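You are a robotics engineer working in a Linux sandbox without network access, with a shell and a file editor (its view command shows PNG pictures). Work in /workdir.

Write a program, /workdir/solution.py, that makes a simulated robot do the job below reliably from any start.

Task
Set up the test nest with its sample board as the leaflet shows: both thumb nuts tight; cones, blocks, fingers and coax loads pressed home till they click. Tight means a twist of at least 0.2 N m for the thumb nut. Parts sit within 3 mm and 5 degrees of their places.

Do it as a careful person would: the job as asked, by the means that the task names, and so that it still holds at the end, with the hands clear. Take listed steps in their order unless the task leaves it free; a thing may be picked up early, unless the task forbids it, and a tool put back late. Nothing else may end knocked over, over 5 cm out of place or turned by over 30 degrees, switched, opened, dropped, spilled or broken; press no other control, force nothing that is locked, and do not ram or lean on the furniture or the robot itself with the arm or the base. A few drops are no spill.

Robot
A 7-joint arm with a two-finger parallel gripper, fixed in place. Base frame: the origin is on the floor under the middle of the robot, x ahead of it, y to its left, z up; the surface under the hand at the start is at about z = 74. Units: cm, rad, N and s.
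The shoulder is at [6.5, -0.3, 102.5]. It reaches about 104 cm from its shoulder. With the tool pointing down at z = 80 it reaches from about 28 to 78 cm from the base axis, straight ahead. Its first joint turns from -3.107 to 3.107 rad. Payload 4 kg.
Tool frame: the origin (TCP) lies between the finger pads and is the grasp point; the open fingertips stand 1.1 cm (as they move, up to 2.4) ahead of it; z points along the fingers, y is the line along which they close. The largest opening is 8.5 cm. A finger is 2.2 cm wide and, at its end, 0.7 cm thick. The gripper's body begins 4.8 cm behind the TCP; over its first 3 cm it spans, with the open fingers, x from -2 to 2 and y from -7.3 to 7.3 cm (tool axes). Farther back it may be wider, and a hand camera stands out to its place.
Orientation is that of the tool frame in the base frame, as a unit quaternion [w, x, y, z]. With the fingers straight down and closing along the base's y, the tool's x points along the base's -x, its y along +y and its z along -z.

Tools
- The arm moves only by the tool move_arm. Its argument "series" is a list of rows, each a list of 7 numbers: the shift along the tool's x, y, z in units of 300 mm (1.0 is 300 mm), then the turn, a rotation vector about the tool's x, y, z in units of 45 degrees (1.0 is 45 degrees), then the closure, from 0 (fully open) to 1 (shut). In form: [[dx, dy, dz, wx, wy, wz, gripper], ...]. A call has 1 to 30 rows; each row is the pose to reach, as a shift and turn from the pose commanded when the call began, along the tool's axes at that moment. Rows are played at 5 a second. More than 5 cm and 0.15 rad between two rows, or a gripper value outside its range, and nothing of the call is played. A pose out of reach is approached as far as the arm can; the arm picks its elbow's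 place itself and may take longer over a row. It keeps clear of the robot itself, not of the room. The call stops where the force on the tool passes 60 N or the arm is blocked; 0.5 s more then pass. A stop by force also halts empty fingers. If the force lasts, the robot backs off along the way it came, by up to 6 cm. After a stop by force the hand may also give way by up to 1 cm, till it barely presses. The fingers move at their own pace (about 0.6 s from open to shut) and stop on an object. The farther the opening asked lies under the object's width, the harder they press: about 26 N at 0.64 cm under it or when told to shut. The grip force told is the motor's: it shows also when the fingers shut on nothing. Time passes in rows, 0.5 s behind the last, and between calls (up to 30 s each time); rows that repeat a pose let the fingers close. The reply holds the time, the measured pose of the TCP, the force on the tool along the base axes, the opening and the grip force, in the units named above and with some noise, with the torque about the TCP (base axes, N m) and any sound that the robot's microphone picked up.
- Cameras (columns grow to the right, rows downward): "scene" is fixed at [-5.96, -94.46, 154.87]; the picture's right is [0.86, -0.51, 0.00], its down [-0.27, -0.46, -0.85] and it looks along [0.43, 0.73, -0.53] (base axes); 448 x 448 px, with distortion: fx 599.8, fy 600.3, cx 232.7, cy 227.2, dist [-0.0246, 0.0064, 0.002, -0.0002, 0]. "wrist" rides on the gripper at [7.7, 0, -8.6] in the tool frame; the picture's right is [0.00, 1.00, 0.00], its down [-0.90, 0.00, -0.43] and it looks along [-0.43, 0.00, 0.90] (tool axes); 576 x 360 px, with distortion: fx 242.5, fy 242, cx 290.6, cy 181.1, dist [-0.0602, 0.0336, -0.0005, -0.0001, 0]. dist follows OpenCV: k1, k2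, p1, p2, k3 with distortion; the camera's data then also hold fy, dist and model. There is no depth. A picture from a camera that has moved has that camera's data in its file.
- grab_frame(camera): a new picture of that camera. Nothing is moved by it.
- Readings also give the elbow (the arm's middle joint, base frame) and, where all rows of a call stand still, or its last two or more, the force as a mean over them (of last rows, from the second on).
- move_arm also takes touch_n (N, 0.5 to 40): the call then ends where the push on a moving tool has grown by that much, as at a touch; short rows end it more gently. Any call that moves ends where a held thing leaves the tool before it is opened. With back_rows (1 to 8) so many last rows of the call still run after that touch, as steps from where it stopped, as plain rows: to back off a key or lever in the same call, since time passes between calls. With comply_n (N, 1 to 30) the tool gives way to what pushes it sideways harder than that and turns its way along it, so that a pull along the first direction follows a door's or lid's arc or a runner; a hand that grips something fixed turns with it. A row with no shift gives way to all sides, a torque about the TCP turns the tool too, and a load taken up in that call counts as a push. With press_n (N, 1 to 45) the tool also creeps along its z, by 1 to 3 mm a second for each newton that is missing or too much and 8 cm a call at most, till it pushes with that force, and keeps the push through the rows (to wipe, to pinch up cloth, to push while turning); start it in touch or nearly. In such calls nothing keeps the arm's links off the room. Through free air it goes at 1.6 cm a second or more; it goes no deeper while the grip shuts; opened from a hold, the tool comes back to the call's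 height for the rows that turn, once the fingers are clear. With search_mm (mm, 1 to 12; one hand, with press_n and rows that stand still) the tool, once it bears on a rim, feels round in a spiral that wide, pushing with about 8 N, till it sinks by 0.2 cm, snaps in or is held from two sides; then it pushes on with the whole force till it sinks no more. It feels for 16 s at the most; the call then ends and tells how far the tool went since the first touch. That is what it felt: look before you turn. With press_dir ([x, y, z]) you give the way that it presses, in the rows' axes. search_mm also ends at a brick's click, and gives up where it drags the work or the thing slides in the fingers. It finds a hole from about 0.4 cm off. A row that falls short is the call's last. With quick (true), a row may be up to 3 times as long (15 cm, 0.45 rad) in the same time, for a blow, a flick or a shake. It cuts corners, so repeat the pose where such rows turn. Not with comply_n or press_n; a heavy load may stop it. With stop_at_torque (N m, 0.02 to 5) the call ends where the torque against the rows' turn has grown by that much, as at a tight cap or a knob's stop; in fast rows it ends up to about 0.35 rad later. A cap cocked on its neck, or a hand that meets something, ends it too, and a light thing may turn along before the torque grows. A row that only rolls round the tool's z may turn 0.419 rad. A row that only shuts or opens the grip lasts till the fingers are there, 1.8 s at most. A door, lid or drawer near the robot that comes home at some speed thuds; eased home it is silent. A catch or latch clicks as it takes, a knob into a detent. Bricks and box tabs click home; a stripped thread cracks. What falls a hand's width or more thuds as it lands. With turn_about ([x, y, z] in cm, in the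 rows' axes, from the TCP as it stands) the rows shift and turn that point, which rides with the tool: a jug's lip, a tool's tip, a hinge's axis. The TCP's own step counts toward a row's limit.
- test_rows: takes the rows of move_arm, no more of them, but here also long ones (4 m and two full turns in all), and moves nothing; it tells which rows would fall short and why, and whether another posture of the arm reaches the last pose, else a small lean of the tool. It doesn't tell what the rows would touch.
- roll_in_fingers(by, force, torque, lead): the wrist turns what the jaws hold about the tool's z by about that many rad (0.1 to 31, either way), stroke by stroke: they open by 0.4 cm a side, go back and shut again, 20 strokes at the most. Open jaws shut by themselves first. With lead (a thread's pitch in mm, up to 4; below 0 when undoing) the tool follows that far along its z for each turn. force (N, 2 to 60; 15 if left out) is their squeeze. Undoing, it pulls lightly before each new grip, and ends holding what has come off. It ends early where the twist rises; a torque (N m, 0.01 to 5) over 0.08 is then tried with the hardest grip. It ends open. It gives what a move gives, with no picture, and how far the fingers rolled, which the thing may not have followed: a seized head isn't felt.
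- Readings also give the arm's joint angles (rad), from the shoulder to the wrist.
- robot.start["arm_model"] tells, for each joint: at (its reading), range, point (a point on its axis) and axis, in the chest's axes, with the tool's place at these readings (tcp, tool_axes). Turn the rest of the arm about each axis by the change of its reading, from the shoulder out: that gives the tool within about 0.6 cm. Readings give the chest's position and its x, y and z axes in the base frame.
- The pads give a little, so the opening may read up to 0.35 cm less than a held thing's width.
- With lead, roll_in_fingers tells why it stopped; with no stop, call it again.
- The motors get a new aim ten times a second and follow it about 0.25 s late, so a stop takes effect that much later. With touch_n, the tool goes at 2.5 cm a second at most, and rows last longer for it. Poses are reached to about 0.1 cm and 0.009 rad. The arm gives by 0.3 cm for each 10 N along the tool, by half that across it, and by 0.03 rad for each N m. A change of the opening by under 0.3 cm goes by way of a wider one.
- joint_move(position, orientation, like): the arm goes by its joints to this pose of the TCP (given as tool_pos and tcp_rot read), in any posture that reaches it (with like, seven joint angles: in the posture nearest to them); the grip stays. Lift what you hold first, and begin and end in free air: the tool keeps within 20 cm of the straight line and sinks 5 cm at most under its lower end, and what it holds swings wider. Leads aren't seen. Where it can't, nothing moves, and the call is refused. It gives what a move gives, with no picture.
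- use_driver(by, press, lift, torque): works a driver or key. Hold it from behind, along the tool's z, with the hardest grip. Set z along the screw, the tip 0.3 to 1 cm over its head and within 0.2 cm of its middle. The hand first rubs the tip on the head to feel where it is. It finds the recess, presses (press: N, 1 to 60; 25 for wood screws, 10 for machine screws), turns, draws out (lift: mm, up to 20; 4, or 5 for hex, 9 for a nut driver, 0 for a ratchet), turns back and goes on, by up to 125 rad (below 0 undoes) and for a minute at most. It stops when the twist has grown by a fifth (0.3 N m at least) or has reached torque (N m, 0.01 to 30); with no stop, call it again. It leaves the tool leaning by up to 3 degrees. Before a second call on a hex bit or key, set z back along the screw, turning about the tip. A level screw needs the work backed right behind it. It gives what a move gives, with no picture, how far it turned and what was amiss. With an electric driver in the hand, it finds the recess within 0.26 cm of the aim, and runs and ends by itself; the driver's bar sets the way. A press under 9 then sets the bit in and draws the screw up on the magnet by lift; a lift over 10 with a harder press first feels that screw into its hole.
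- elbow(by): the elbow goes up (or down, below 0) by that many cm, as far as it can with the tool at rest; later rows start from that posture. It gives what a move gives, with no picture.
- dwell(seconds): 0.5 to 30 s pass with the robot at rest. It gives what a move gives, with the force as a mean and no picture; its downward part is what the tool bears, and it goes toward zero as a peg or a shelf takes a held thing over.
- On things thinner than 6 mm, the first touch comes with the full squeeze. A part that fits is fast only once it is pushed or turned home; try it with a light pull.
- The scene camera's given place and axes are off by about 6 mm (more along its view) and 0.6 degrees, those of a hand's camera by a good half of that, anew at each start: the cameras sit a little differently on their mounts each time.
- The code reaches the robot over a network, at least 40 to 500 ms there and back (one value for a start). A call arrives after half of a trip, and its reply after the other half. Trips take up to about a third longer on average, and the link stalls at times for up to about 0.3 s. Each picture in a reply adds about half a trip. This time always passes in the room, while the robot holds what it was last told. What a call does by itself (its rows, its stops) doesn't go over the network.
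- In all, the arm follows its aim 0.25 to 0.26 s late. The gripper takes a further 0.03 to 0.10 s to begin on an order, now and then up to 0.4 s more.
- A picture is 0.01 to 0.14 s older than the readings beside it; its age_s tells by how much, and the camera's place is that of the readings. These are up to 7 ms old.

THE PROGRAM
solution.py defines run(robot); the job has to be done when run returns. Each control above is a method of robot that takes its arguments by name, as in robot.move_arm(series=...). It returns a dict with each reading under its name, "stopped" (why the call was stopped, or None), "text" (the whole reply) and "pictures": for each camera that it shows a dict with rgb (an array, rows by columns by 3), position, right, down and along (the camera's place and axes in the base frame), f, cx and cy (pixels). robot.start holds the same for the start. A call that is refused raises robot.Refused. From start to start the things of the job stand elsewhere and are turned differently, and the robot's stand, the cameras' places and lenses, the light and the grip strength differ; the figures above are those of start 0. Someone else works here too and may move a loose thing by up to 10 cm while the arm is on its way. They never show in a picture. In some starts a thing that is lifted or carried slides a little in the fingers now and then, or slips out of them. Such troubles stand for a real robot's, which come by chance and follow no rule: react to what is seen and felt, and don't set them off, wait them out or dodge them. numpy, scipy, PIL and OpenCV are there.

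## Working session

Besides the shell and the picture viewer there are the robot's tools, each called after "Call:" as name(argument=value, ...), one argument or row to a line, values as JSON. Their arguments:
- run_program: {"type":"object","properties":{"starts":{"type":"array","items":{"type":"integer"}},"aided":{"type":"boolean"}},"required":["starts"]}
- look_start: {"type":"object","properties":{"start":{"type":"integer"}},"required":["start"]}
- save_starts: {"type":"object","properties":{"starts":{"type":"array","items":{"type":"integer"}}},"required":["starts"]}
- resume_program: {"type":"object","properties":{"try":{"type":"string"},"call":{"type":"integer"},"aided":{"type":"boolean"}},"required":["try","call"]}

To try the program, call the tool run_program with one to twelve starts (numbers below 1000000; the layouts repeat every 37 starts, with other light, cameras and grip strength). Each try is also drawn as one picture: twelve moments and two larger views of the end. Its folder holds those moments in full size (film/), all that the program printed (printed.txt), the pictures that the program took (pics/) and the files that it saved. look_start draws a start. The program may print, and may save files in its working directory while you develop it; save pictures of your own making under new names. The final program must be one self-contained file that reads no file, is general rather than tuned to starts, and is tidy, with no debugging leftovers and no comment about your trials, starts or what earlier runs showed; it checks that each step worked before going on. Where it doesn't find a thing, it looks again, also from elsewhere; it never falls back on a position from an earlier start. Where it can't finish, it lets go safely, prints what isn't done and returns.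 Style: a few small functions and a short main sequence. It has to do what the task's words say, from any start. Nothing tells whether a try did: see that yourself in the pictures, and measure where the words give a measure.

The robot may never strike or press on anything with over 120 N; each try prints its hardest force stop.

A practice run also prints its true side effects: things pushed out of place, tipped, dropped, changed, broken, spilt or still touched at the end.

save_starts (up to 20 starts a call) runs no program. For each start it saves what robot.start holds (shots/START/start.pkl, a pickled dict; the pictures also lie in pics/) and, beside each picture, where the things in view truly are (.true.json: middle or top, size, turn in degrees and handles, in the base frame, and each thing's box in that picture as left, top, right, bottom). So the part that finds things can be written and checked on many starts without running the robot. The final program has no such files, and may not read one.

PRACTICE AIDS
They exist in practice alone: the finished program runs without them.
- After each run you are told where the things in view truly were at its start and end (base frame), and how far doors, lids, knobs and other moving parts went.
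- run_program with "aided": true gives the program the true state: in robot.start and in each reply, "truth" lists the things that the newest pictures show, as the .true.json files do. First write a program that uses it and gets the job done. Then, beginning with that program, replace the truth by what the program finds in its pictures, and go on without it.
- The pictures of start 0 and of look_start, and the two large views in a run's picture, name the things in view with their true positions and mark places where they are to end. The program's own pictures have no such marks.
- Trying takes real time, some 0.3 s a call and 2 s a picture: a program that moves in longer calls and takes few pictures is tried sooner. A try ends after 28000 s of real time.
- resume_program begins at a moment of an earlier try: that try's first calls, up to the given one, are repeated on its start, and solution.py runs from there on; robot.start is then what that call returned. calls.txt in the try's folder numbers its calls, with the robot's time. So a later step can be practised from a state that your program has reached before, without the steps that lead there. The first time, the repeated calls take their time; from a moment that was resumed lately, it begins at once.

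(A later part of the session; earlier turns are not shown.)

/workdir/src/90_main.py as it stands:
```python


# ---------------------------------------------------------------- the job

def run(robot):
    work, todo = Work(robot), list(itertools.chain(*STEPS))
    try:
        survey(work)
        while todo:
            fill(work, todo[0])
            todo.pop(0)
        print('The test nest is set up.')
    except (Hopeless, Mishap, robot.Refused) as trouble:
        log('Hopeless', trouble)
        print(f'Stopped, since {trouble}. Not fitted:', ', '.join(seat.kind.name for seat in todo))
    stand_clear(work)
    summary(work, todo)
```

Call:
run_program(
  starts=[13,14,15,16,17,18,19,20,21,22,23,24],
  aided=true,
)

```text
start 13: the program ran to its end; ended at 1050 s after 469 calls; force stops 0; side effects: none; picture: runs/020_start13/film.png
truly, at the start (base frame, cm): test nest base middle [48.1, 9.4, 79.3], turned -30.0 degrees; sample board middle [39.7, -19.8, 75.8], turned 85.0 degrees; spacer sleeve middle [58.5, 29.0, 76.5], turned -59.0 degrees; spacer sleeve middle [68.8, -2.2, 76.5], turned 104.0 degrees; press plate middle [54.4, -20.5, 76.0], turned -89.0 degrees; guide cone middle [42.0, 48.0, 78.8], turned -90.0 degrees; guide cone middle [42.0, 43.0, 78.8], turned -90.0 degrees; guide cone middle [42.0, 38.0, 78.8], turned -90.0 degrees; guide cone middle [42.0, 33.0, 78.8], turned -90.0 degrees; probe block middle [60.3, 50.3, 75.3], turned 10.0 degrees; probe block middle [59.8, 58.8, 75.3], turned 139.0 degrees; probe block middle [46.3, 25.4, 75.3], turned 135.0 degrees; probe block middle [69.0, 48.5, 75.3], turned -16.0 degrees; thumb nut middle [66.3, 6.8, 74.7], turned 7.0 degrees; thumb nut middle [47.9, -29.6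, 74.7], turned 154.0 degrees; push finger middle [54.9, 50.2, 74.7], turned -127.0 degrees
truly, at the end (base frame, cm): test nest base middle [48.1, 9.4, 79.3], turned -30.0 degrees; sample board middle [39.7, -19.8, 75.8], turned 85.0 degrees; spacer sleeve middle [58.5, 29.0, 76.5], turned -59.0 degrees; spacer sleeve middle [68.8, -2.2, 76.5], turned 104.0 degrees; press plate middle [54.4, -20.5, 76.0], turned -89.0 degrees; guide cone middle [54.7, 8.0, 78.8], turned -119.0 degrees; guide cone middle [43.5, 14.3, 78.8], turned -119.0 degrees; guide cone middle [41.6, 10.9, 78.8], turned -120.0 degrees; guide cone middle [52.7, 4.5, 78.8], turned -120.0 degrees; probe block middle [44.9, 11.3, 78.7], turned -29.0 degrees; probe block middle [47.0, 10.0, 78.8], turned 150.0 degrees; probe block middle [65.2, 20.0, 74.9], turned 120.0 degrees; probe block middle [69.0, 48.5, 75.3], turned -16.0 degrees; thumb nut middle [66.3, 6.8, 74.7], turned 7.0 degrees; thumb nut middle [47.9, -29.6, 74.7], turned 154.0 degrees; push finger middle [54.9, 50.2, 74.7], turned -127.0 degrees
Stopped, since the blue block could not be fitted. Not fitted: blue block, green block, board, sleeve, sleeve, plate, nut, nut, finger, finger, finger, finger, load, load
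left 14 blue block cpu 204 seeks 2 15 ['MISHAP dropped t=373.6 [49.03  8.87 82.78] 5.98', 'MISHAP the blue block did not go in t=588.8 [49.15  8.7  81.27] 2.79', 'MISHAP the blue block did not go in t=613.2 [49.15  8.71 81.28] 2.79']   put [ 0.01 -0.02  0.42] [-0.2 -0.1  4.5]

start 14: the program ran to its end; ended at 1184 s after 560 calls; force stops 0; side effects: none; picture: runs/020_start14/film.png
truly, at the start (base frame, cm): test nest base middle [56.4, -8.0, 79.3], turned 172.0 degrees; sample board middle [43.8, -32.7, 76.2], turned -103.0 degrees; spacer sleeve middle [57.8, 16.2, 76.5], turned -10.0 degrees; spacer sleeve middle [40.3, 9.7, 76.5], turned 18.0 degrees; press plate middle [54.5, -30.5, 76.0], turned -90.0 degrees; guide cone middle [42.0, 38.0, 78.8], turned -90.0 degrees; guide cone middle [42.0, 33.0, 78.8], turned -90.0 degrees; guide cone middle [42.0, 28.0, 78.8], turned -90.0 degrees; guide cone middle [42.0, 23.0, 78.8], turned -90.0 degrees; probe block middle [55.5, 32.6, 75.3], turned -78.0 degrees; probe block middle [35.4, 15.6, 75.3], turned 42.0 degrees; probe block middle [36.7, 24.5, 75.3], turned -151.0 degrees; probe block middle [45.3, 46.5, 75.3], turned -79.0 degrees; thumb nut middle [72.6, -26.7, 74.7], turned -124.0 degrees; thumb nut middle [37.3, -28.5, 74.7], turned -174.0 degrees; push finger middle [63.6, 32.4, 74.7], turned 23.0 degrees
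truly, at the end (base frame, cm): test nest base middle [56.4, -8.0, 79.3], turned 172.0 degrees; sample board middle [43.8, -32.7, 76.2], turned -103.0 degrees; spacer sleeve middle [57.8, 16.2, 76.5], turned -10.0 degrees; spacer sleeve middle [40.3, 9.7, 76.5], turned 18.0 degrees; press plate middle [54.5, -30.5, 76.0], turned -90.0 degrees; guide cone middle [50.3, -5.1, 78.8], turned 172.0 degrees; guide cone middle [62.4, -10.9, 78.8], turned -144.0 degrees; guide cone middle [49.8, -9.0, 78.8], turned -143.0 degrees; guide cone middle [63.0, -6.9, 78.8], turned -128.0 degrees; probe block middle [67.4, 20.8, 74.9], turned 116.0 degrees; probe block middle [35.4, 15.6, 75.3], turned 42.0 degrees; probe block middle [36.7, 24.5, 75.3], turned -151.0 degrees; probe block middle [45.3, 46.5, 75.3], turned -79.0 degrees; thumb nut middle [72.6, -26.7, 74.7], turned -124.0 degrees; thumb nut middle [37.3, -28.5, 74.7], turned -174.0 degrees; push finger middle [63.6, 32.4, 74.7], turned 23.0 degrees
Stopped, since the yellow block could not be fitted. Not fitted: yellow block, red block, blue block, green block, board, sleeve, sleeve, plate, nut, nut, finger, finger, finger, finger, load, load
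left 16 yellow block cpu 223 seeks 6 17 ['MISHAP dropped t=239.3 [62.88 -2.77 89.2 ] 6.00', 'MISHAP dropped t=596.0 [60.45 -8.66 82.74] 5.96', 'MISHAP it found no way there; nothing moved t=742.0 [66.75 22.16 82.1 ']   put [ 0.05  0.01 -0.  ] [-2.7 -0.5  5.8]

start 15: the program ran to its end; ended at 2932 s after 1122 calls; force stops 0; side effects: none; picture: runs/020_start15/film.png
truly, at the start (base frame, cm): test nest base middle [53.1, 8.4, 79.3], turned 78.0 degrees; sample board middle [32.6, -31.6, 74.6], turned 111.0 degrees; spacer sleeve middle [30.9, 41.8, 76.5], turned 7.0 degrees; spacer sleeve middle [33.2, 16.2, 76.5], turned -132.0 degrees; press plate middle [49.5, -20.5, 76.0], turned -90.0 degrees; guide cone middle [37.0, 48.0, 78.8], turned -90.0 degrees; guide cone middle [37.0, 43.0, 78.8], turned -90.0 degrees; guide cone middle [37.0, 38.0, 78.8], turned -90.0 degrees; guide cone middle [37.0, 33.0, 78.8], turned -90.0 degrees; probe block middle [34.5, 4.2, 75.3], turned -81.0 degrees; probe block middle [70.1, 25.2, 75.3], turned 0.0 degrees; probe block middle [51.2, 27.2, 75.3], turned 30.0 degrees; probe block middle [58.9, 25.9, 75.3], turned -29.0 degrees; thumb nut middle [69.1, -0.6, 74.7], turned -131.0 degrees; thumb nut middle [37.6, -32.3, 74.7], turned -39.0 degrees; push finger middle [47.0, 56.2, 74.7], turned -95.0 degrees
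truly, at the end (base frame, cm): test nest base middle [53.1, 8.4, 79.3], turned 78.0 degrees; sample board middle [53.2, 8.4, 80.7], turned 78.0 degrees; spacer sleeve middle [51.0, -1.9, 79.9], turned -156.0 degrees; press plate middle [53.1, 8.5, 82.8], turned -102.0 degrees; guide cone middle [49.8, 2.6, 78.8], turned -148.0 degrees; guide cone middle [53.8, 1.8, 78.8], turned -132.0 degrees; guide cone middle [56.4, 14.3, 78.8], turned -104.0 degrees; thumb nut middle [51.0, -1.8, 83.9], turned -149.0 degrees; thumb nut middle [55.3, 18.7, 83.9], turned 164.0 degrees; push finger middle [55.3, 12.5, 82.5], turned -87.0 degrees; push finger middle [53.5, 3.9, 82.5], turned -101.0 degrees; push finger middle [51.0, 4.4, 82.5], turned -102.0 degrees; push finger middle [52.8, 13.0, 82.5], turned -148.0 degrees; coax load middle [57.4, 4.5, 78.9], turned 57.0 degrees; coax load middle [58.6, 10.3, 78.9], turned -102.0 degrees; leaflet middle [84.5, 12.5, 87.3], turned -90.0 degrees
The test nest is set up.
left 0  cpu 639 seeks 24 11 ['MISHAP dropped t=130.4 [44.02 24.15 86.51] 6.00', 'MISHAP dropped t=426.1 [52.53  4.66 82.79] 5.93', 'MISHAP dropped t=725.5 [58.08 21.55 91.72] 5.98']

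start 16: the program ran to its end; ended at 2355 s after 897 calls; force stops 0; side effects: none; picture: runs/020_start16/film.png
truly, at the start (base frame, cm): test nest base middle [38.3, 17.5, 79.3], turned 5.0 degrees; sample board middle [34.3, 0.4, 74.6], turned -133.0 degrees; spacer sleeve middle [50.3, 35.4, 76.5], turned 47.0 degrees; spacer sleeve middle [44.7, 51.8, 76.5], turned 96.0 degrees; press plate middle [44.5, -20.5, 76.0], turned -90.0 degrees; guide cone middle [32.0, 48.0, 78.8], turned -90.0 degrees; guide cone middle [32.0, 43.0, 78.8], turned -90.0 degrees; guide cone middle [32.0, 38.0, 78.8], turned -90.0 degrees; guide cone middle [32.0, 33.0, 78.8], turned -90.0 degrees; probe block middle [56.6, 32.2, 75.3], turned -11.0 degrees; probe block middle [27.9, 40.8, 75.3], turned 151.0 degrees; probe block middle [57.1, 21.6, 75.3], turned -11.0 degrees; probe block middle [47.1, 57.8, 75.3], turned 14.0 degrees; thumb nut middle [52.1, 0.1, 74.7], turned 7.0 degrees; thumb nut middle [24.8, -26.5, 74.7], turned 98.0 degrees; push finger middle [54.6, 37.8, 74.7], turned -176.0 degrees
truly, at the end (base frame, cm): test nest base middle [38.4, 17.5, 79.3], turned 5.0 degrees; sample board middle [38.4, 17.5, 80.7], turned 5.0 degrees; spacer sleeve middle [48.9, 18.5, 79.9], turned 87.0 degrees; spacer sleeve middle [28.0, 16.6, 79.9], turned 87.0 degrees; press plate middle [38.4, 17.5, 82.8], turned 5.0 degrees; guide cone middle [32.2, 14.9, 78.8], turned -115.0 degrees; guide cone middle [44.9, 16.1, 78.8], turned 34.0 degrees; probe block middle [34.6, 17.2, 78.7], turned 5.0 degrees; probe block middle [37.1, 17.4, 78.7], turned 5.0 degrees; probe block middle [39.6, 17.6, 78.7], turned 5.0 degrees; probe block middle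 [42.1, 17.9, 78.7], turned 6.0 degrees; thumb nut middle [27.9, 16.6, 83.9], turned 18.0 degrees; thumb nut middle [48.8, 18.5, 83.9], turned 3.0 degrees; push finger middle [42.9, 16.6, 82.5], turned -70.0 degrees; push finger middle [34.2, 15.8, 82.5], turned -56.0 degrees; push finger middle [42.7, 19.2, 82.5], turned -12.0 degrees
The test nest is set up.
left 0  cpu 430 seeks 14 6 ['MISHAP dropped t=265.6 [33.69 22.31 89.97] 5.99', 'MISHAP dropped t=654.9 [49.99 30.79 89.84] 5.99', 'MISHAP dropped t=859.4 [50.76 31.91 93.83] 5.95']

start 17: the program ran to its end; ended at 1823 s after 623 calls; force stops 0; side effects: none; picture: runs/020_start17/film.png
truly, at the start (base frame, cm): test nest base middle [53.0, 11.1, 79.3], turned -104.0 degrees; sample board middle [40.2, -32.6, 75.5], turned 103.0 degrees; spacer sleeve middle [52.1, 40.1, 76.5], turned -108.0 degrees; spacer sleeve middle [74.3, 36.6, 76.5], turned -46.0 degrees; press plate middle [49.5, -20.5, 76.0], turned -90.0 degrees; guide cone middle [37.0, 48.0, 78.8], turned -90.0 degrees; guide cone middle [37.0, 43.0, 78.8], turned -90.0 degrees; guide cone middle [37.0, 38.0, 78.8], turned -90.0 degrees; guide cone middle [37.0, 33.0, 78.8], turned -90.0 degrees; probe block middle [54.4, 44.9, 75.3], turned 84.0 degrees; probe block middle [58.9, 52.1, 75.3], turned 60.0 degrees; probe block middle [34.4, 11.0, 75.3], turned -93.0 degrees; probe block middle [66.8, 15.9, 75.3], turned 4.0 degrees; thumb nut middle [37.5, -5.5, 74.7], turned 95.0 degrees; thumb nut middle [67.0, -1.0, 74.7], turned -50.0 degrees; push finger middle [60.5, 43.5, 74.7], turned -59.0 degrees
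truly, at the end (base frame, cm): test nest base middle [53.0, 11.1, 79.3], turned -104.0 degrees; sample board middle [53.0, 11.2, 80.7], turned -104.0 degrees; spacer sleeve middle [50.4, 1.0, 79.9], turned -62.0 degrees; press plate middle [53.0, 11.2, 82.8], turned -104.0 degrees; thumb nut middle [55.6, 21.3, 83.9], turned 103.0 degrees; thumb nut middle [83.4, 60.2, 75.3], turned 58.0 degrees; push finger middle [60.5, 43.5, 74.7], turned -59.0 degrees; push finger middle [33.6, 20.5, 74.7], turned -68.0 degrees; push finger middle [31.5, 48.3, 74.7], turned -177.0 degrees; push finger middle [44.5, 46.9, 76.6], turned 104.0 degrees; coax load middle [64.2, -34.3, 75.2], turned 51.0 degrees; coax load middle [57.2, -34.7, 75.2], turned -7.0 degrees
Stopped, since there is no way to take the nut. Not fitted: nut, finger, finger, finger, finger, load, load
left 7 nut cpu 536 seeks 15 9 ['MISHAP dropped t=188.9 [53.49  4.36 83.41] 5.99', 'MISHAP the cone did not go in t=217.1 [53.97  4.12 82.81] 0.50', 'MISHAP the cone has slipped out t=222.0 [53.44  4.41 83.63] 0.00'] Hopeless there is no way to take the nut

start 18: the program ran to its end; ended at 687 s after 327 calls; force stops 0; side effects: none; picture: runs/020_start18/film.png
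truly, at the start (base frame, cm): test nest base middle [54.1, -1.3, 79.3], turned 169.0 degrees; sample board middle [41.4, -20.5, 76.2], turned 88.0 degrees; spacer sleeve middle [62.6, 35.4, 76.5], turned 82.0 degrees; spacer sleeve middle [56.8, 33.0, 76.5], turned -122.0 degrees; press plate middle [49.5, -25.5, 76.0], turned -90.0 degrees; guide cone middle [37.0, 43.0, 78.8], turned -90.0 degrees; guide cone middle [37.0, 38.0, 78.8], turned -90.0 degrees; guide cone middle [37.0, 33.0, 78.8], turned -90.0 degrees; guide cone middle [37.0, 28.0, 78.8], turned -90.0 degrees; probe block middle [31.9, 35.4, 75.3], turned 115.0 degrees; probe block middle [60.8, 42.6, 75.3], turned -82.0 degrees; probe block middle [46.8, 19.1, 75.3], turned 177.0 degrees; probe block middle [45.7, 10.9, 75.3], turned 62.0 degrees; thumb nut middle [64.7, -29.3, 74.7], turned 34.0 degrees; thumb nut middle [50.5, -47.7, 74.7], turned -18.0 degrees; push finger middle [63.9, 23.4, 74.7], turned 63.0 degrees
truly, at the end (base frame, cm): test nest base middle [54.1, -1.3, 79.3], turned 169.0 degrees; sample board middle [54.1, -1.2, 80.7], turned 169.0 degrees; spacer sleeve middle [43.8, 0.8, 79.9], turned 57.0 degrees; spacer sleeve middle [64.4, -3.3, 79.9], turned -163.0 degrees; press plate middle [53.4, -5.5, 79.4], turned -11.0 degrees; guide cone middle [48.2, 1.9, 78.8], turned -131.0 degrees; thumb nut middle [64.7, -29.3, 74.7], turned 34.0 degrees; thumb nut middle [50.5, -47.7, 74.7], turned -18.0 degrees; push finger middle [40.1, 52.1, 74.7], turned -48.0 degrees; push finger middle [63.9, 23.4, 74.7], turned 63.0 degrees; push finger middle [56.6, 16.7, 74.7], turned -98.0 degrees; push finger middle [55.6, 11.7, 74.7], turned 172.0 degrees; coax load middle [68.7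, -23.2, 75.2], turned 108.0 degrees; coax load middle [62.5, -16.1, 75.2], turned -102.0 degrees; leaflet middle [84.3, 2.0, 87.3], turned -96.0 degrees
Stopped, since there is no way to take the plate. Not fitted: plate, nut, nut, finger, finger, finger, finger, load, load
left 9 plate cpu 188 seeks 4 3 ['MISHAP dropped t=380.5 [ 44.48 -19.06  88.47] 6.03', 'MISHAP dropped t=578.9 [53.99 -1.37 87.96] 5.99', 'Hopeless there is no way to take the plate'] Hopeless there is no way to take the plate

start 19: the program ran to its end; ended at 1652 s after 585 calls; force stops 0; side effects: none; picture: runs/020_start19/film.png
truly, at the start (base frame, cm): test nest base middle [49.5, 1.4, 79.3], turned 29.0 degrees; sample board middle [42.9, -20.0, 76.2], turned 108.0 degrees; spacer sleeve middle [47.2, 57.9, 76.5], turned 102.0 degrees; spacer sleeve middle [58.3, 36.1, 76.5], turned -106.0 degrees; press plate middle [54.5, -25.5, 76.0], turned -90.0 degrees; guide cone middle [42.0, 43.0, 78.8], turned -90.0 degrees; guide cone middle [42.0, 38.0, 78.8], turned -90.0 degrees; guide cone middle [42.0, 33.0, 78.8], turned -90.0 degrees; guide cone middle [42.0, 28.0, 78.8], turned -90.0 degrees; probe block middle [65.6, 25.3, 75.3], turned -19.0 degrees; probe block middle [73.8, 42.8, 75.3], turned 80.0 degrees; probe block middle [37.7, 36.6, 75.3], turned 109.0 degrees; probe block middle [50.4, 49.8, 75.3], turned -61.0 degrees; thumb nut middle [70.7, -20.3, 74.7], turned -116.0 degrees; thumb nut middle [76.5, -24.1, 74.7], turned 78.0 degrees; push finger middle [68.1, 7.5, 74.7], turned -92.0 degrees
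truly, at the end (base frame, cm): test nest base middle [49.5, 1.4, 79.3], turned 29.0 degrees; sample board middle [49.5, 1.4, 80.7], turned 29.0 degrees; spacer sleeve middle [49.3, 12.6, 75.0], turned -133.0 degrees; spacer sleeve middle [40.4, -3.7, 79.9], turned -159.0 degrees; press plate middle [54.5, -25.5, 76.0], turned -90.0 degrees; guide cone middle [44.9, -3.5, 78.8], turned -151.0 degrees; guide cone middle [42.9, 0.0, 78.8], turned -136.0 degrees; guide cone middle [56.1, 2.8, 78.8], turned -92.0 degrees; guide cone middle [54.1, 6.2, 78.8], turned -121.0 degrees; thumb nut middle [70.7, -20.3, 74.7], turned -116.0 degrees; thumb nut middle [76.5, -24.1, 74.7], turned 78.0 degrees; push finger middle [68.1, 7.5, 74.7], turned -92.0 degrees; push finger middle [40.6, 20.0, 74.7], turned -106.0 degrees; push finger middle [49.0, 20.4, 74.7], turned 41.0 degrees; push finger middle [72.1, 27.8, 74.7], turned 75.0 degrees; coax load middle [52.0, -44.4, 75.2], turned -103.0 degrees
Stopped, since there is no way to take the sleeve. Not fitted: sleeve, plate, nut, nut, finger, finger, finger, finger, load, load
left 10 sleeve cpu 590 seeks 16 9 ['MISHAP dropped t=219.2 [44.87 -3.4  83.35] 5.91', 'MISHAP dropped t=549.1 [51.6   3.6  92.02] 6.01', 'MISHAP dropped t=771.7 [50.42  1.86 82.79] 6.00'] Hopeless there is no way to take the sleeve

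start 20: the program ran to its end; ended at 1271 s after 509 calls; force stops 0; side effects: none; picture: runs/020_start20/film.png
truly, at the start (base frame, cm): test nest base middle [56.2, 6.8, 79.3], turned -88.0 degrees; sample board middle [64.9, -38.6, 74.6], turned -24.0 degrees; spacer sleeve middle [67.7, 20.7, 76.5], turned 21.0 degrees; spacer sleeve middle [45.2, 18.4, 76.5], turned -55.0 degrees; press plate middle [49.5, -20.5, 76.0], turned -90.0 degrees; guide cone middle [37.0, 48.0, 78.8], turned -90.0 degrees; guide cone middle [37.0, 43.0, 78.8], turned -90.0 degrees; guide cone middle [37.0, 38.0, 78.8], turned -90.0 degrees; guide cone middle [37.0, 33.0, 78.8], turned -90.0 degrees; probe block middle [54.0, 41.4, 75.3], turned 104.0 degrees; probe block middle [48.6, 30.5, 75.3], turned -103.0 degrees; probe block middle [64.6, 29.3, 75.3], turned -19.0 degrees; probe block middle [67.3, 55.1, 75.3], turned -8.0 degrees; thumb nut middle [67.9, 8.8, 74.7], turned 144.0 degrees; thumb nut middle [45.0, 2.8, 74.7], turned 120.0 degrees; push finger middle [42.0, 42.9, 76.7], turned -75.0 degrees
truly, at the end (base frame, cm): test nest base middle [56.2, 6.8, 79.3], turned -88.0 degrees; sample board middle [56.3, 6.8, 80.7], turned -88.0 degrees; spacer sleeve middle [56.5, -3.7, 79.9], turned -171.0 degrees; press plate middle [56.3, 6.9, 82.8], turned -88.0 degrees; guide cone middle [54.4, 0.4, 78.8], turned -134.0 degrees; thumb nut middle [67.9, 8.8, 74.7], turned 144.0 degrees; thumb nut middle [50.7, 12.2, 78.1], turned 53.0 degrees; push finger middle [42.0, 42.9, 76.7], turned -75.0 degrees; push finger middle [35.0, 22.2, 74.7], turned -169.0 degrees; push finger middle [51.0, 58.4, 74.7], turned 170.0 degrees; push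 finger middle [40.6, 60.9, 74.7], turned -127.0 degrees; coax load middle [60.1, -27.6, 75.2], turned -69.0 degrees; coax load middle [67.2, 3.4, 75.2], turned -132.0 degrees; leaflet middle [83.4, 2.2, 87.3], turned -86.0 degrees
Stopped, since there is no way to take the nut. Not fitted: nut, nut, finger, finger, finger, finger, load, load
left 8 nut cpu 532 seeks 9 5 ['MISHAP dropped t=439.8 [64.22 20.83 89.02] 6.00', 'MISHAP dropped t=663.9 [ 66.89 -14.39  91.88] 6.00', 'MISHAP dropped t=860.0 [56.75 -3.63 93.65] 5.96'] Hopeless there is no way to take the nut

start 21: the program ran to its end; ended at 2126 s after 789 calls; force stops 0; side effects: none; picture: runs/020_start21/film.png
truly, at the start (base frame, cm): test nest base middle [55.0, 7.9, 79.3], turned -116.0 degrees; sample board middle [66.2, -30.8, 74.6], turned 5.0 degrees; spacer sleeve middle [36.5, 18.6, 76.5], turned 39.0 degrees; spacer sleeve middle [56.5, 32.5, 76.5], turned 141.0 degrees; press plate middle [54.5, -20.5, 76.0], turned -90.0 degrees; guide cone middle [42.0, 48.0, 78.8], turned -90.0 degrees; guide cone middle [42.0, 43.0, 78.8], turned -90.0 degrees; guide cone middle [42.0, 38.0, 78.8], turned -90.0 degrees; guide cone middle [42.0, 33.0, 78.8], turned -90.0 degrees; probe block middle [70.3, 19.6, 75.3], turned 130.0 degrees; probe block middle [52.5, 25.5, 75.3], turned -87.0 degrees; probe block middle [54.2, 39.0, 75.3], turned 49.0 degrees; probe block middle [35.3, 27.6, 75.3], turned -125.0 degrees; thumb nut middle [66.9, -16.3, 74.7], turned 172.0 degrees; thumb nut middle [84.2, -12.7, 74.7], turned 163.0 degrees; push finger middle [70.3, 25.7, 74.7], turned 33.0 degrees
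truly, at the end (base frame, cm): test nest base middle [55.0, 7.9, 79.3], turned -116.0 degrees; sample board middle [55.0, 7.9, 80.7], turned -116.0 degrees; spacer sleeve middle [50.4, -1.5, 79.9], turned 100.0 degrees; press plate middle [55.0, 8.0, 82.8], turned -116.0 degrees; thumb nut middle [41.9, 24.2, 75.3], turned -7.0 degrees; thumb nut middle [59.7, 17.3, 83.9], turned 166.0 degrees; push finger middle [70.3, 25.7, 74.7], turned 33.0 degrees; push finger middle [39.4, 14.4, 74.7], turned 101.0 degrees; push finger middle [67.0, 32.0, 74.7], turned -137.0 degrees; push finger middle [70.2, 5.8, 74.7], turned -179.0 degrees; coax load middle [37.0, -2.7, 75.2], turned -16.0 degrees; coax load middle [63.4, -37.0, 75.2], turned -122.0 degrees
Stopped, since the nut could not be fitted. Not fitted: nut, finger, finger, finger, finger, load, load
left 7 nut cpu 405 seeks 18 24 ['MISHAP the arm was stopped on its way (stopped in row 9: the held thin', 'MISHAP dropped t=374.3 [46.73  3.17 88.83] 5.99', 'MISHAP dropped t=644.9 [57.19 16.73 91.95] 6.01'] Hopeless the nut could not be fitted

start 22: the program ran to its end; ended at 724 s after 327 calls; force stops 0; side effects: none; picture: runs/020_start22/film.png
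truly, at the start (base frame, cm): test nest base middle [41.6, -4.2, 79.3], turned 174.0 degrees; sample board middle [27.9, -27.6, 74.8], turned -89.0 degrees; spacer sleeve middle [49.7, 44.4, 76.5], turned -63.0 degrees; spacer sleeve middle [39.9, 11.9, 76.5], turned 122.0 degrees; press plate middle [44.5, -30.5, 76.0], turned -90.0 degrees; guide cone middle [32.0, 38.0, 78.8], turned -90.0 degrees; guide cone middle [32.0, 33.0, 78.8], turned -90.0 degrees; guide cone middle [32.0, 28.0, 78.8], turned -90.0 degrees; guide cone middle [32.0, 23.0, 78.8], turned -90.0 degrees; probe block middle [60.3, 15.8, 75.3], turned -99.0 degrees; probe block middle [57.1, 42.1, 75.3], turned 19.0 degrees; probe block middle [48.8, 10.0, 75.3], turned 114.0 degrees; probe block middle [66.1, 26.5, 75.3], turned -137.0 degrees; thumb nut middle [58.7, 10.0, 74.7], turned -144.0 degrees; thumb nut middle [58.8, -33.5, 74.7], turned -48.0 degrees; push finger middle [50.3, 27.7, 74.7], turned 18.0 degrees
truly, at the end (base frame, cm): test nest base middle [41.6, -4.2, 79.3], turned 174.0 degrees; sample board middle [27.9, -27.6, 74.8], turned -89.0 degrees; spacer sleeve middle [49.7, 44.4, 76.5], turned -63.0 degrees; spacer sleeve middle [39.9, 11.9, 76.5], turned 122.0 degrees; press plate middle [44.5, -30.5, 76.0], turned -90.0 degrees; guide cone middle [35.0, -5.5, 78.8], turned -156.0 degrees; guide cone middle [35.4, -1.6, 78.8], turned -125.0 degrees; guide cone middle [48.1, -3.0, 78.8], turned -141.0 degrees; guide cone middle [47.7, -6.9, 78.8], turned -142.0 degrees; probe block middle [45.3, -4.7, 78.7], turned 174.0 degrees; probe block middle [42.8, -4.4, 78.7], turned -6.0 degrees; probe block middle [40.3, -4.1, 78.7], turned 174.0 degrees; probe block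 middle [42.8, -0.4, 78.3], turned -144.0 degrees; thumb nut middle [58.7, 10.0, 74.7], turned -144.0 degrees; thumb nut middle [58.8, -33.5, 74.7], turned -48.0 degrees; push finger middle [50.3, 27.7, 74.7], turned 18.0 degrees
Stopped, since there is no way to take the green block. Not fitted: green block, board, sleeve, sleeve, plate, nut, nut, finger, finger, finger, finger, load, load
left 13 green block cpu 185 seeks 6 7 ['MISHAP dropped t=238.3 [37.33 21.94 86.51] 5.99', 'MISHAP the arm was stopped on its way (stopped in row 2: the arm was b', 'MISHAP the arm was stopped on its way (stopped in row 3: the arm was b'] Hopeless there is no way to take the green block

start 23: the program ran to its end; ended at 1195 s after 457 calls; force stops 0; side effects: none; picture: runs/020_start23/film.png
truly, at the start (base frame, cm): test nest base middle [46.5, 5.0, 79.3], turned -90.0 degrees; sample board middle [30.2, -23.6, 75.7], turned -136.0 degrees; spacer sleeve middle [69.4, 26.9, 76.5], turned 179.0 degrees; spacer sleeve middle [61.0, 20.5, 76.5], turned 89.0 degrees; press plate middle [44.4, -25.4, 76.0], turned -88.0 degrees; guide cone middle [32.0, 43.0, 78.8], turned -90.0 degrees; guide cone middle [32.0, 38.0, 78.8], turned -90.0 degrees; guide cone middle [32.0, 33.0, 78.8], turned -90.0 degrees; guide cone middle [32.0, 28.0, 78.8], turned -90.0 degrees; probe block middle [51.5, 37.5, 75.3], turned 139.0 degrees; probe block middle [52.7, 52.2, 75.3], turned -8.0 degrees; probe block middle [33.8, -9.6, 75.3], turned -29.0 degrees; probe block middle [59.5, 39.8, 75.3], turned 158.0 degrees; thumb nut middle [60.9, -14.8, 74.7], turned -31.0 degrees; thumb nut middle [61.0, -0.8, 74.7], turned 162.0 degrees; push finger middle [40.4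, 26.3, 74.7], turned 25.0 degrees
truly, at the end (base frame, cm): test nest base middle [46.5, 5.0, 79.3], turned -90.0 degrees; sample board middle [30.2, -23.6, 75.7], turned -136.0 degrees; spacer sleeve middle [69.4, 26.9, 76.5], turned 179.0 degrees; spacer sleeve middle [61.0, 20.5, 76.5], turned 89.0 degrees; press plate middle [44.4, -25.4, 76.0], turned -88.0 degrees; guide cone middle [44.5, -1.4, 78.8], turned 147.0 degrees; guide cone middle [48.5, -1.4, 78.8], turned -150.0 degrees; guide cone middle [44.5, 11.4, 78.8], turned -120.0 degrees; guide cone middle [48.5, 11.4, 78.8], turned -120.0 degrees; probe block middle [46.5, 8.7, 78.7], turned 90.0 degrees; probe block middle [46.5, 6.2, 78.7], turned -90.0 degrees; probe block middle [46.5, 3.7, 78.8], turned 90.0 degrees; probe block middle [43.7, 0.8, 78.8], turned 5.0 degrees; thumb nut middle [60.9, -14.8, 74.7], turned -31.0 degrees; thumb nut middle [61.0, -0.8, 74.7], turned 162.0 degrees; push finger middle [40.4, 26.3, 74.7], turned 25.0 degrees
Stopped, since there is no way to take the green block. Not fitted: green block, board, sleeve, sleeve, plate, nut, nut, finger, finger, finger, finger, load, load
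left 13 green block cpu 339 seeks 6 9 ['MISHAP dropped t=146.1 [48.42 11.36 83.38] 6.03', 'MISHAP dropped t=530.2 [57.81 40.76 89.7 ] 5.98', 'MISHAP the green block did not go home t=838.7 [46.63  1.19 85.45] 0.0'] Hopeless there is no way to take the green block

start 24: the program ran to its end; ended at 1198 s after 528 calls; force stops 0; side effects: none; picture: runs/020_start24/film.png
truly, at the start (base frame, cm): test nest base middle [58.8, 9.0, 79.3], turned -86.0 degrees; sample board middle [40.4, -20.8, 76.1], turned -33.0 degrees; spacer sleeve middle [66.2, 34.8, 76.5], turned 20.0 degrees; spacer sleeve middle [36.2, 26.7, 76.5], turned 88.0 degrees; press plate middle [54.5, -25.5, 76.0], turned -90.0 degrees; guide cone middle [42.0, 43.0, 78.8], turned -90.0 degrees; guide cone middle [42.0, 38.0, 78.8], turned -90.0 degrees; guide cone middle [42.0, 33.0, 78.8], turned -90.0 degrees; guide cone middle [42.0, 28.0, 78.8], turned -90.0 degrees; probe block middle [44.1, 9.6, 75.3], turned 101.0 degrees; probe block middle [58.0, 26.5, 75.3], turned 72.0 degrees; probe block middle [39.2, 6.1, 75.3], turned -140.0 degrees; probe block middle [56.1, 50.5, 75.3], turned -3.0 degrees; thumb nut middle [63.3, -20.1, 74.7], turned 38.0 degrees; thumb nut middle [83.5, -32.8, 74.7], turned -72.0 degrees; push finger middle [47.8, 22.0, 74.7], turned -28.0 degrees
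truly, at the end (base frame, cm): test nest base middle [58.8, 9.0, 79.3], turned -86.0 degrees; sample board middle [40.4, -20.8, 76.1], turned -33.0 degrees; spacer sleeve middle [36.2, 26.7, 76.5], turned 88.0 degrees; press plate middle [54.5, -25.5, 76.0], turned -90.0 degrees; probe block middle [44.1, 9.6, 75.3], turned 101.0 degrees; probe block middle [39.2, 6.1, 75.3], turned -140.0 degrees; thumb nut middle [63.3, -20.1, 74.7], turned 38.0 degrees; thumb nut middle [83.5, -32.8, 74.7], turned -72.0 degrees; push finger middle [47.8, 22.0, 74.7], turned -28.0 degrees; push finger middle [47.1, 4.7, 74.7], turned 62.0 degrees; coax load middle [41.0, -4.3, 75.2], turned 81.0 degrees; coax load middle [37.5, -31.5, 75.2], turned -146.0 degrees
Stopped, since no cone is to be seen. Not fitted: cone, yellow block, red block, blue block, green block, board, sleeve, sleeve, plate, nut, nut, finger, finger, finger, finger, load, load
left 17 cone cpu 342 seeks 4 11 ['MISHAP dropped t=188.6 [61.21  2.66 86.34] 6.01', 'MISHAP the cone did not go home t=482.3 [57.15  2.45 86.34] 0.01', 'MISHAP the cone did not go home t=548.4 [57.13  2.42 86.39] 0.00'] Hopeless no cone is to be seen
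```

```bash
cd /workdir && ls && ls src dev && wc -l src/*.py && cat dev/build.sh && cat dev/sum.py && cat dev/inject.py
```

```text
dev
pics
runs
shots
solution.py
src
start0
v
dev:
arm0.py
at.py
base0.py
build.sh
cal0.pkl
col.pkl
debug.py
fing0.pkl
hold.py
inject.py
leaf.py
m1.py
m2.py
m3.py
meas.py
mont.py
parts.py
resume.pkl
run_a.py
run_i.py
run_r.py
run_survey.py
run_x.py
show.py
side.py
src_019
sum.py
sv.py
t1.py
t10.py
t11.py
t12.py
t13.py
t14.py
t15.py
t16.py
t17.py
t18.py
t19.py
t2.py
t20.py
t21.py
t22.py
t3.py
t4.py
t5.py
t6.py
t7.py
t8.py
t9.py
t_ik.py
things0.pkl
things1.pkl
things10.pkl
things11.pkl
things6.pkl
things7.pkl
things8.pkl
things9.pkl

src:
10_geometry.py
20_models.py
30_view.py
40_kinematics.py
50_finding.py
60_arm.py
70_planning.py
80_job.py
85_handling.py
90_main.py
  191 src/10_geometry.py
   34 src/20_models.py
  188 src/30_view.py
   50 src/40_kinematics.py
  287 src/50_finding.py
  101 src/60_arm.py
  309 src/70_planning.py
  192 src/80_job.py
  274 src/85_handling.py
   17 src/90_main.py
 1643 total
#!/bin/bash
# usage: build.sh [runfile]  - development build
cd /workdir; cat src/[1-8]*.py dev/debug.py ${1:-src/90_main.py} > solution.py; python3 -c "exec(open('solution.py').read())" && wc -l solution.py
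import sys,glob,re
run=sys.argv[1]; sel=sys.argv[2:]
for d in sorted(glob.glob(f'/workdir/runs/{run}_start*'),key=lambda d:int(d.split('start')[-1])):
    k=d.split('start')[-1]
    if sel and k not in sel: continue
    L=open(d+'/log.txt').read().split('\n'); cur=''; last=''; n=0; print('== start',k)
    for i,l in enumerate(L):
        if re.match(r'\w.* (direct|staging)',l): cur=' '.join(l.split()[:3])+' '+re.search(r't=\S+',l).group(0); n+=1
        f=l.split(); nxt=L[i+1].strip() if i+1<len(L) and L[i+1].startswith('  [') else ''
        show=(l.startswith(('MISHAP','  seek','  search','  press 32','  press 44','  undo','  note')) or (l.startswith('  hold') and (float(f[2])>2.5 or float(f[1])<0.35))
              or (l.startswith('survey') and "['" in l) or (l.startswith('  see ') and float(re.search(r' \d (\d\.\d\d) ',l).group(1))<0.45) or (l.startswith('  top') and 'False' in l))
        if show:
            l=re.sub(r"np\.float64\((.{5}).*?\)",r'\1',l); l=re.sub(r'(\d\.\d\d)\d+',r'\1',l); l=re.sub(r"'the tool went since the first touch",'went',l); l=re.sub(r"stopped in row \d+: ",'',l); l=re.sub(r' +',' ',l)
            if l[:30]==last[:30] and l.startswith('MISHAP no way'): continue
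            print(f'[{cur}]' if cur else '',l[:135],nxt); last=l; cur=''

# dev only: opens the fingers on the way, to practise the recovery
_rng = np.random.default_rng()
_dropped = {}
_travel = Work.travel
def _travel2(self, goal):
    arm, thing = self.arm, self.held
    name = thing.kind.name if thing else None
    over = thing is not None and not self.plan.staging and norm((goal[:3, 3] - self.plan.target[:3, 3])[:2]) < 5
    if over and _dropped.get(name, 0) < 1 and _rng.uniform() < P_DROP.get(name.split()[-1], 0):
        legs = self.route(goal)
        if legs and abs((joints_for(legs[1][-1], 1) - arm.joints)[6]) < 2.5:
            _dropped[name] = _dropped.get(name, 0) + 1
            poses = (legs[0] + legs[1] + legs[2])[:26]
            k = int(_rng.integers(0, len(poses))); poses = (poses + poses[-1:] * 3)[:k + 4]
            moves = [inv(arm.aim) @ T for T in poses]
            rows = [[*map(float, np.r_[D[:3, 3] / 30, rotvec(D) / (np.pi / 4)]), arm.closure if i < k else 0.3] for i, D in enumerate(moves)]
            arm.note(arm.robot.move_arm(series=rows)); arm.aim = arm.pose
            log('DROP', name, poses[k][:3, 3], k, len(poses))
            raise Mishap('dropped')
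    return _travel(self, goal)
Work.travel = _travel2
P_DROP = dict(cone=0.35, block=0.5, board=0.6, sleeve=0.4, plate=0.6, nut=0.45, finger=0.3, load=0.5)
```

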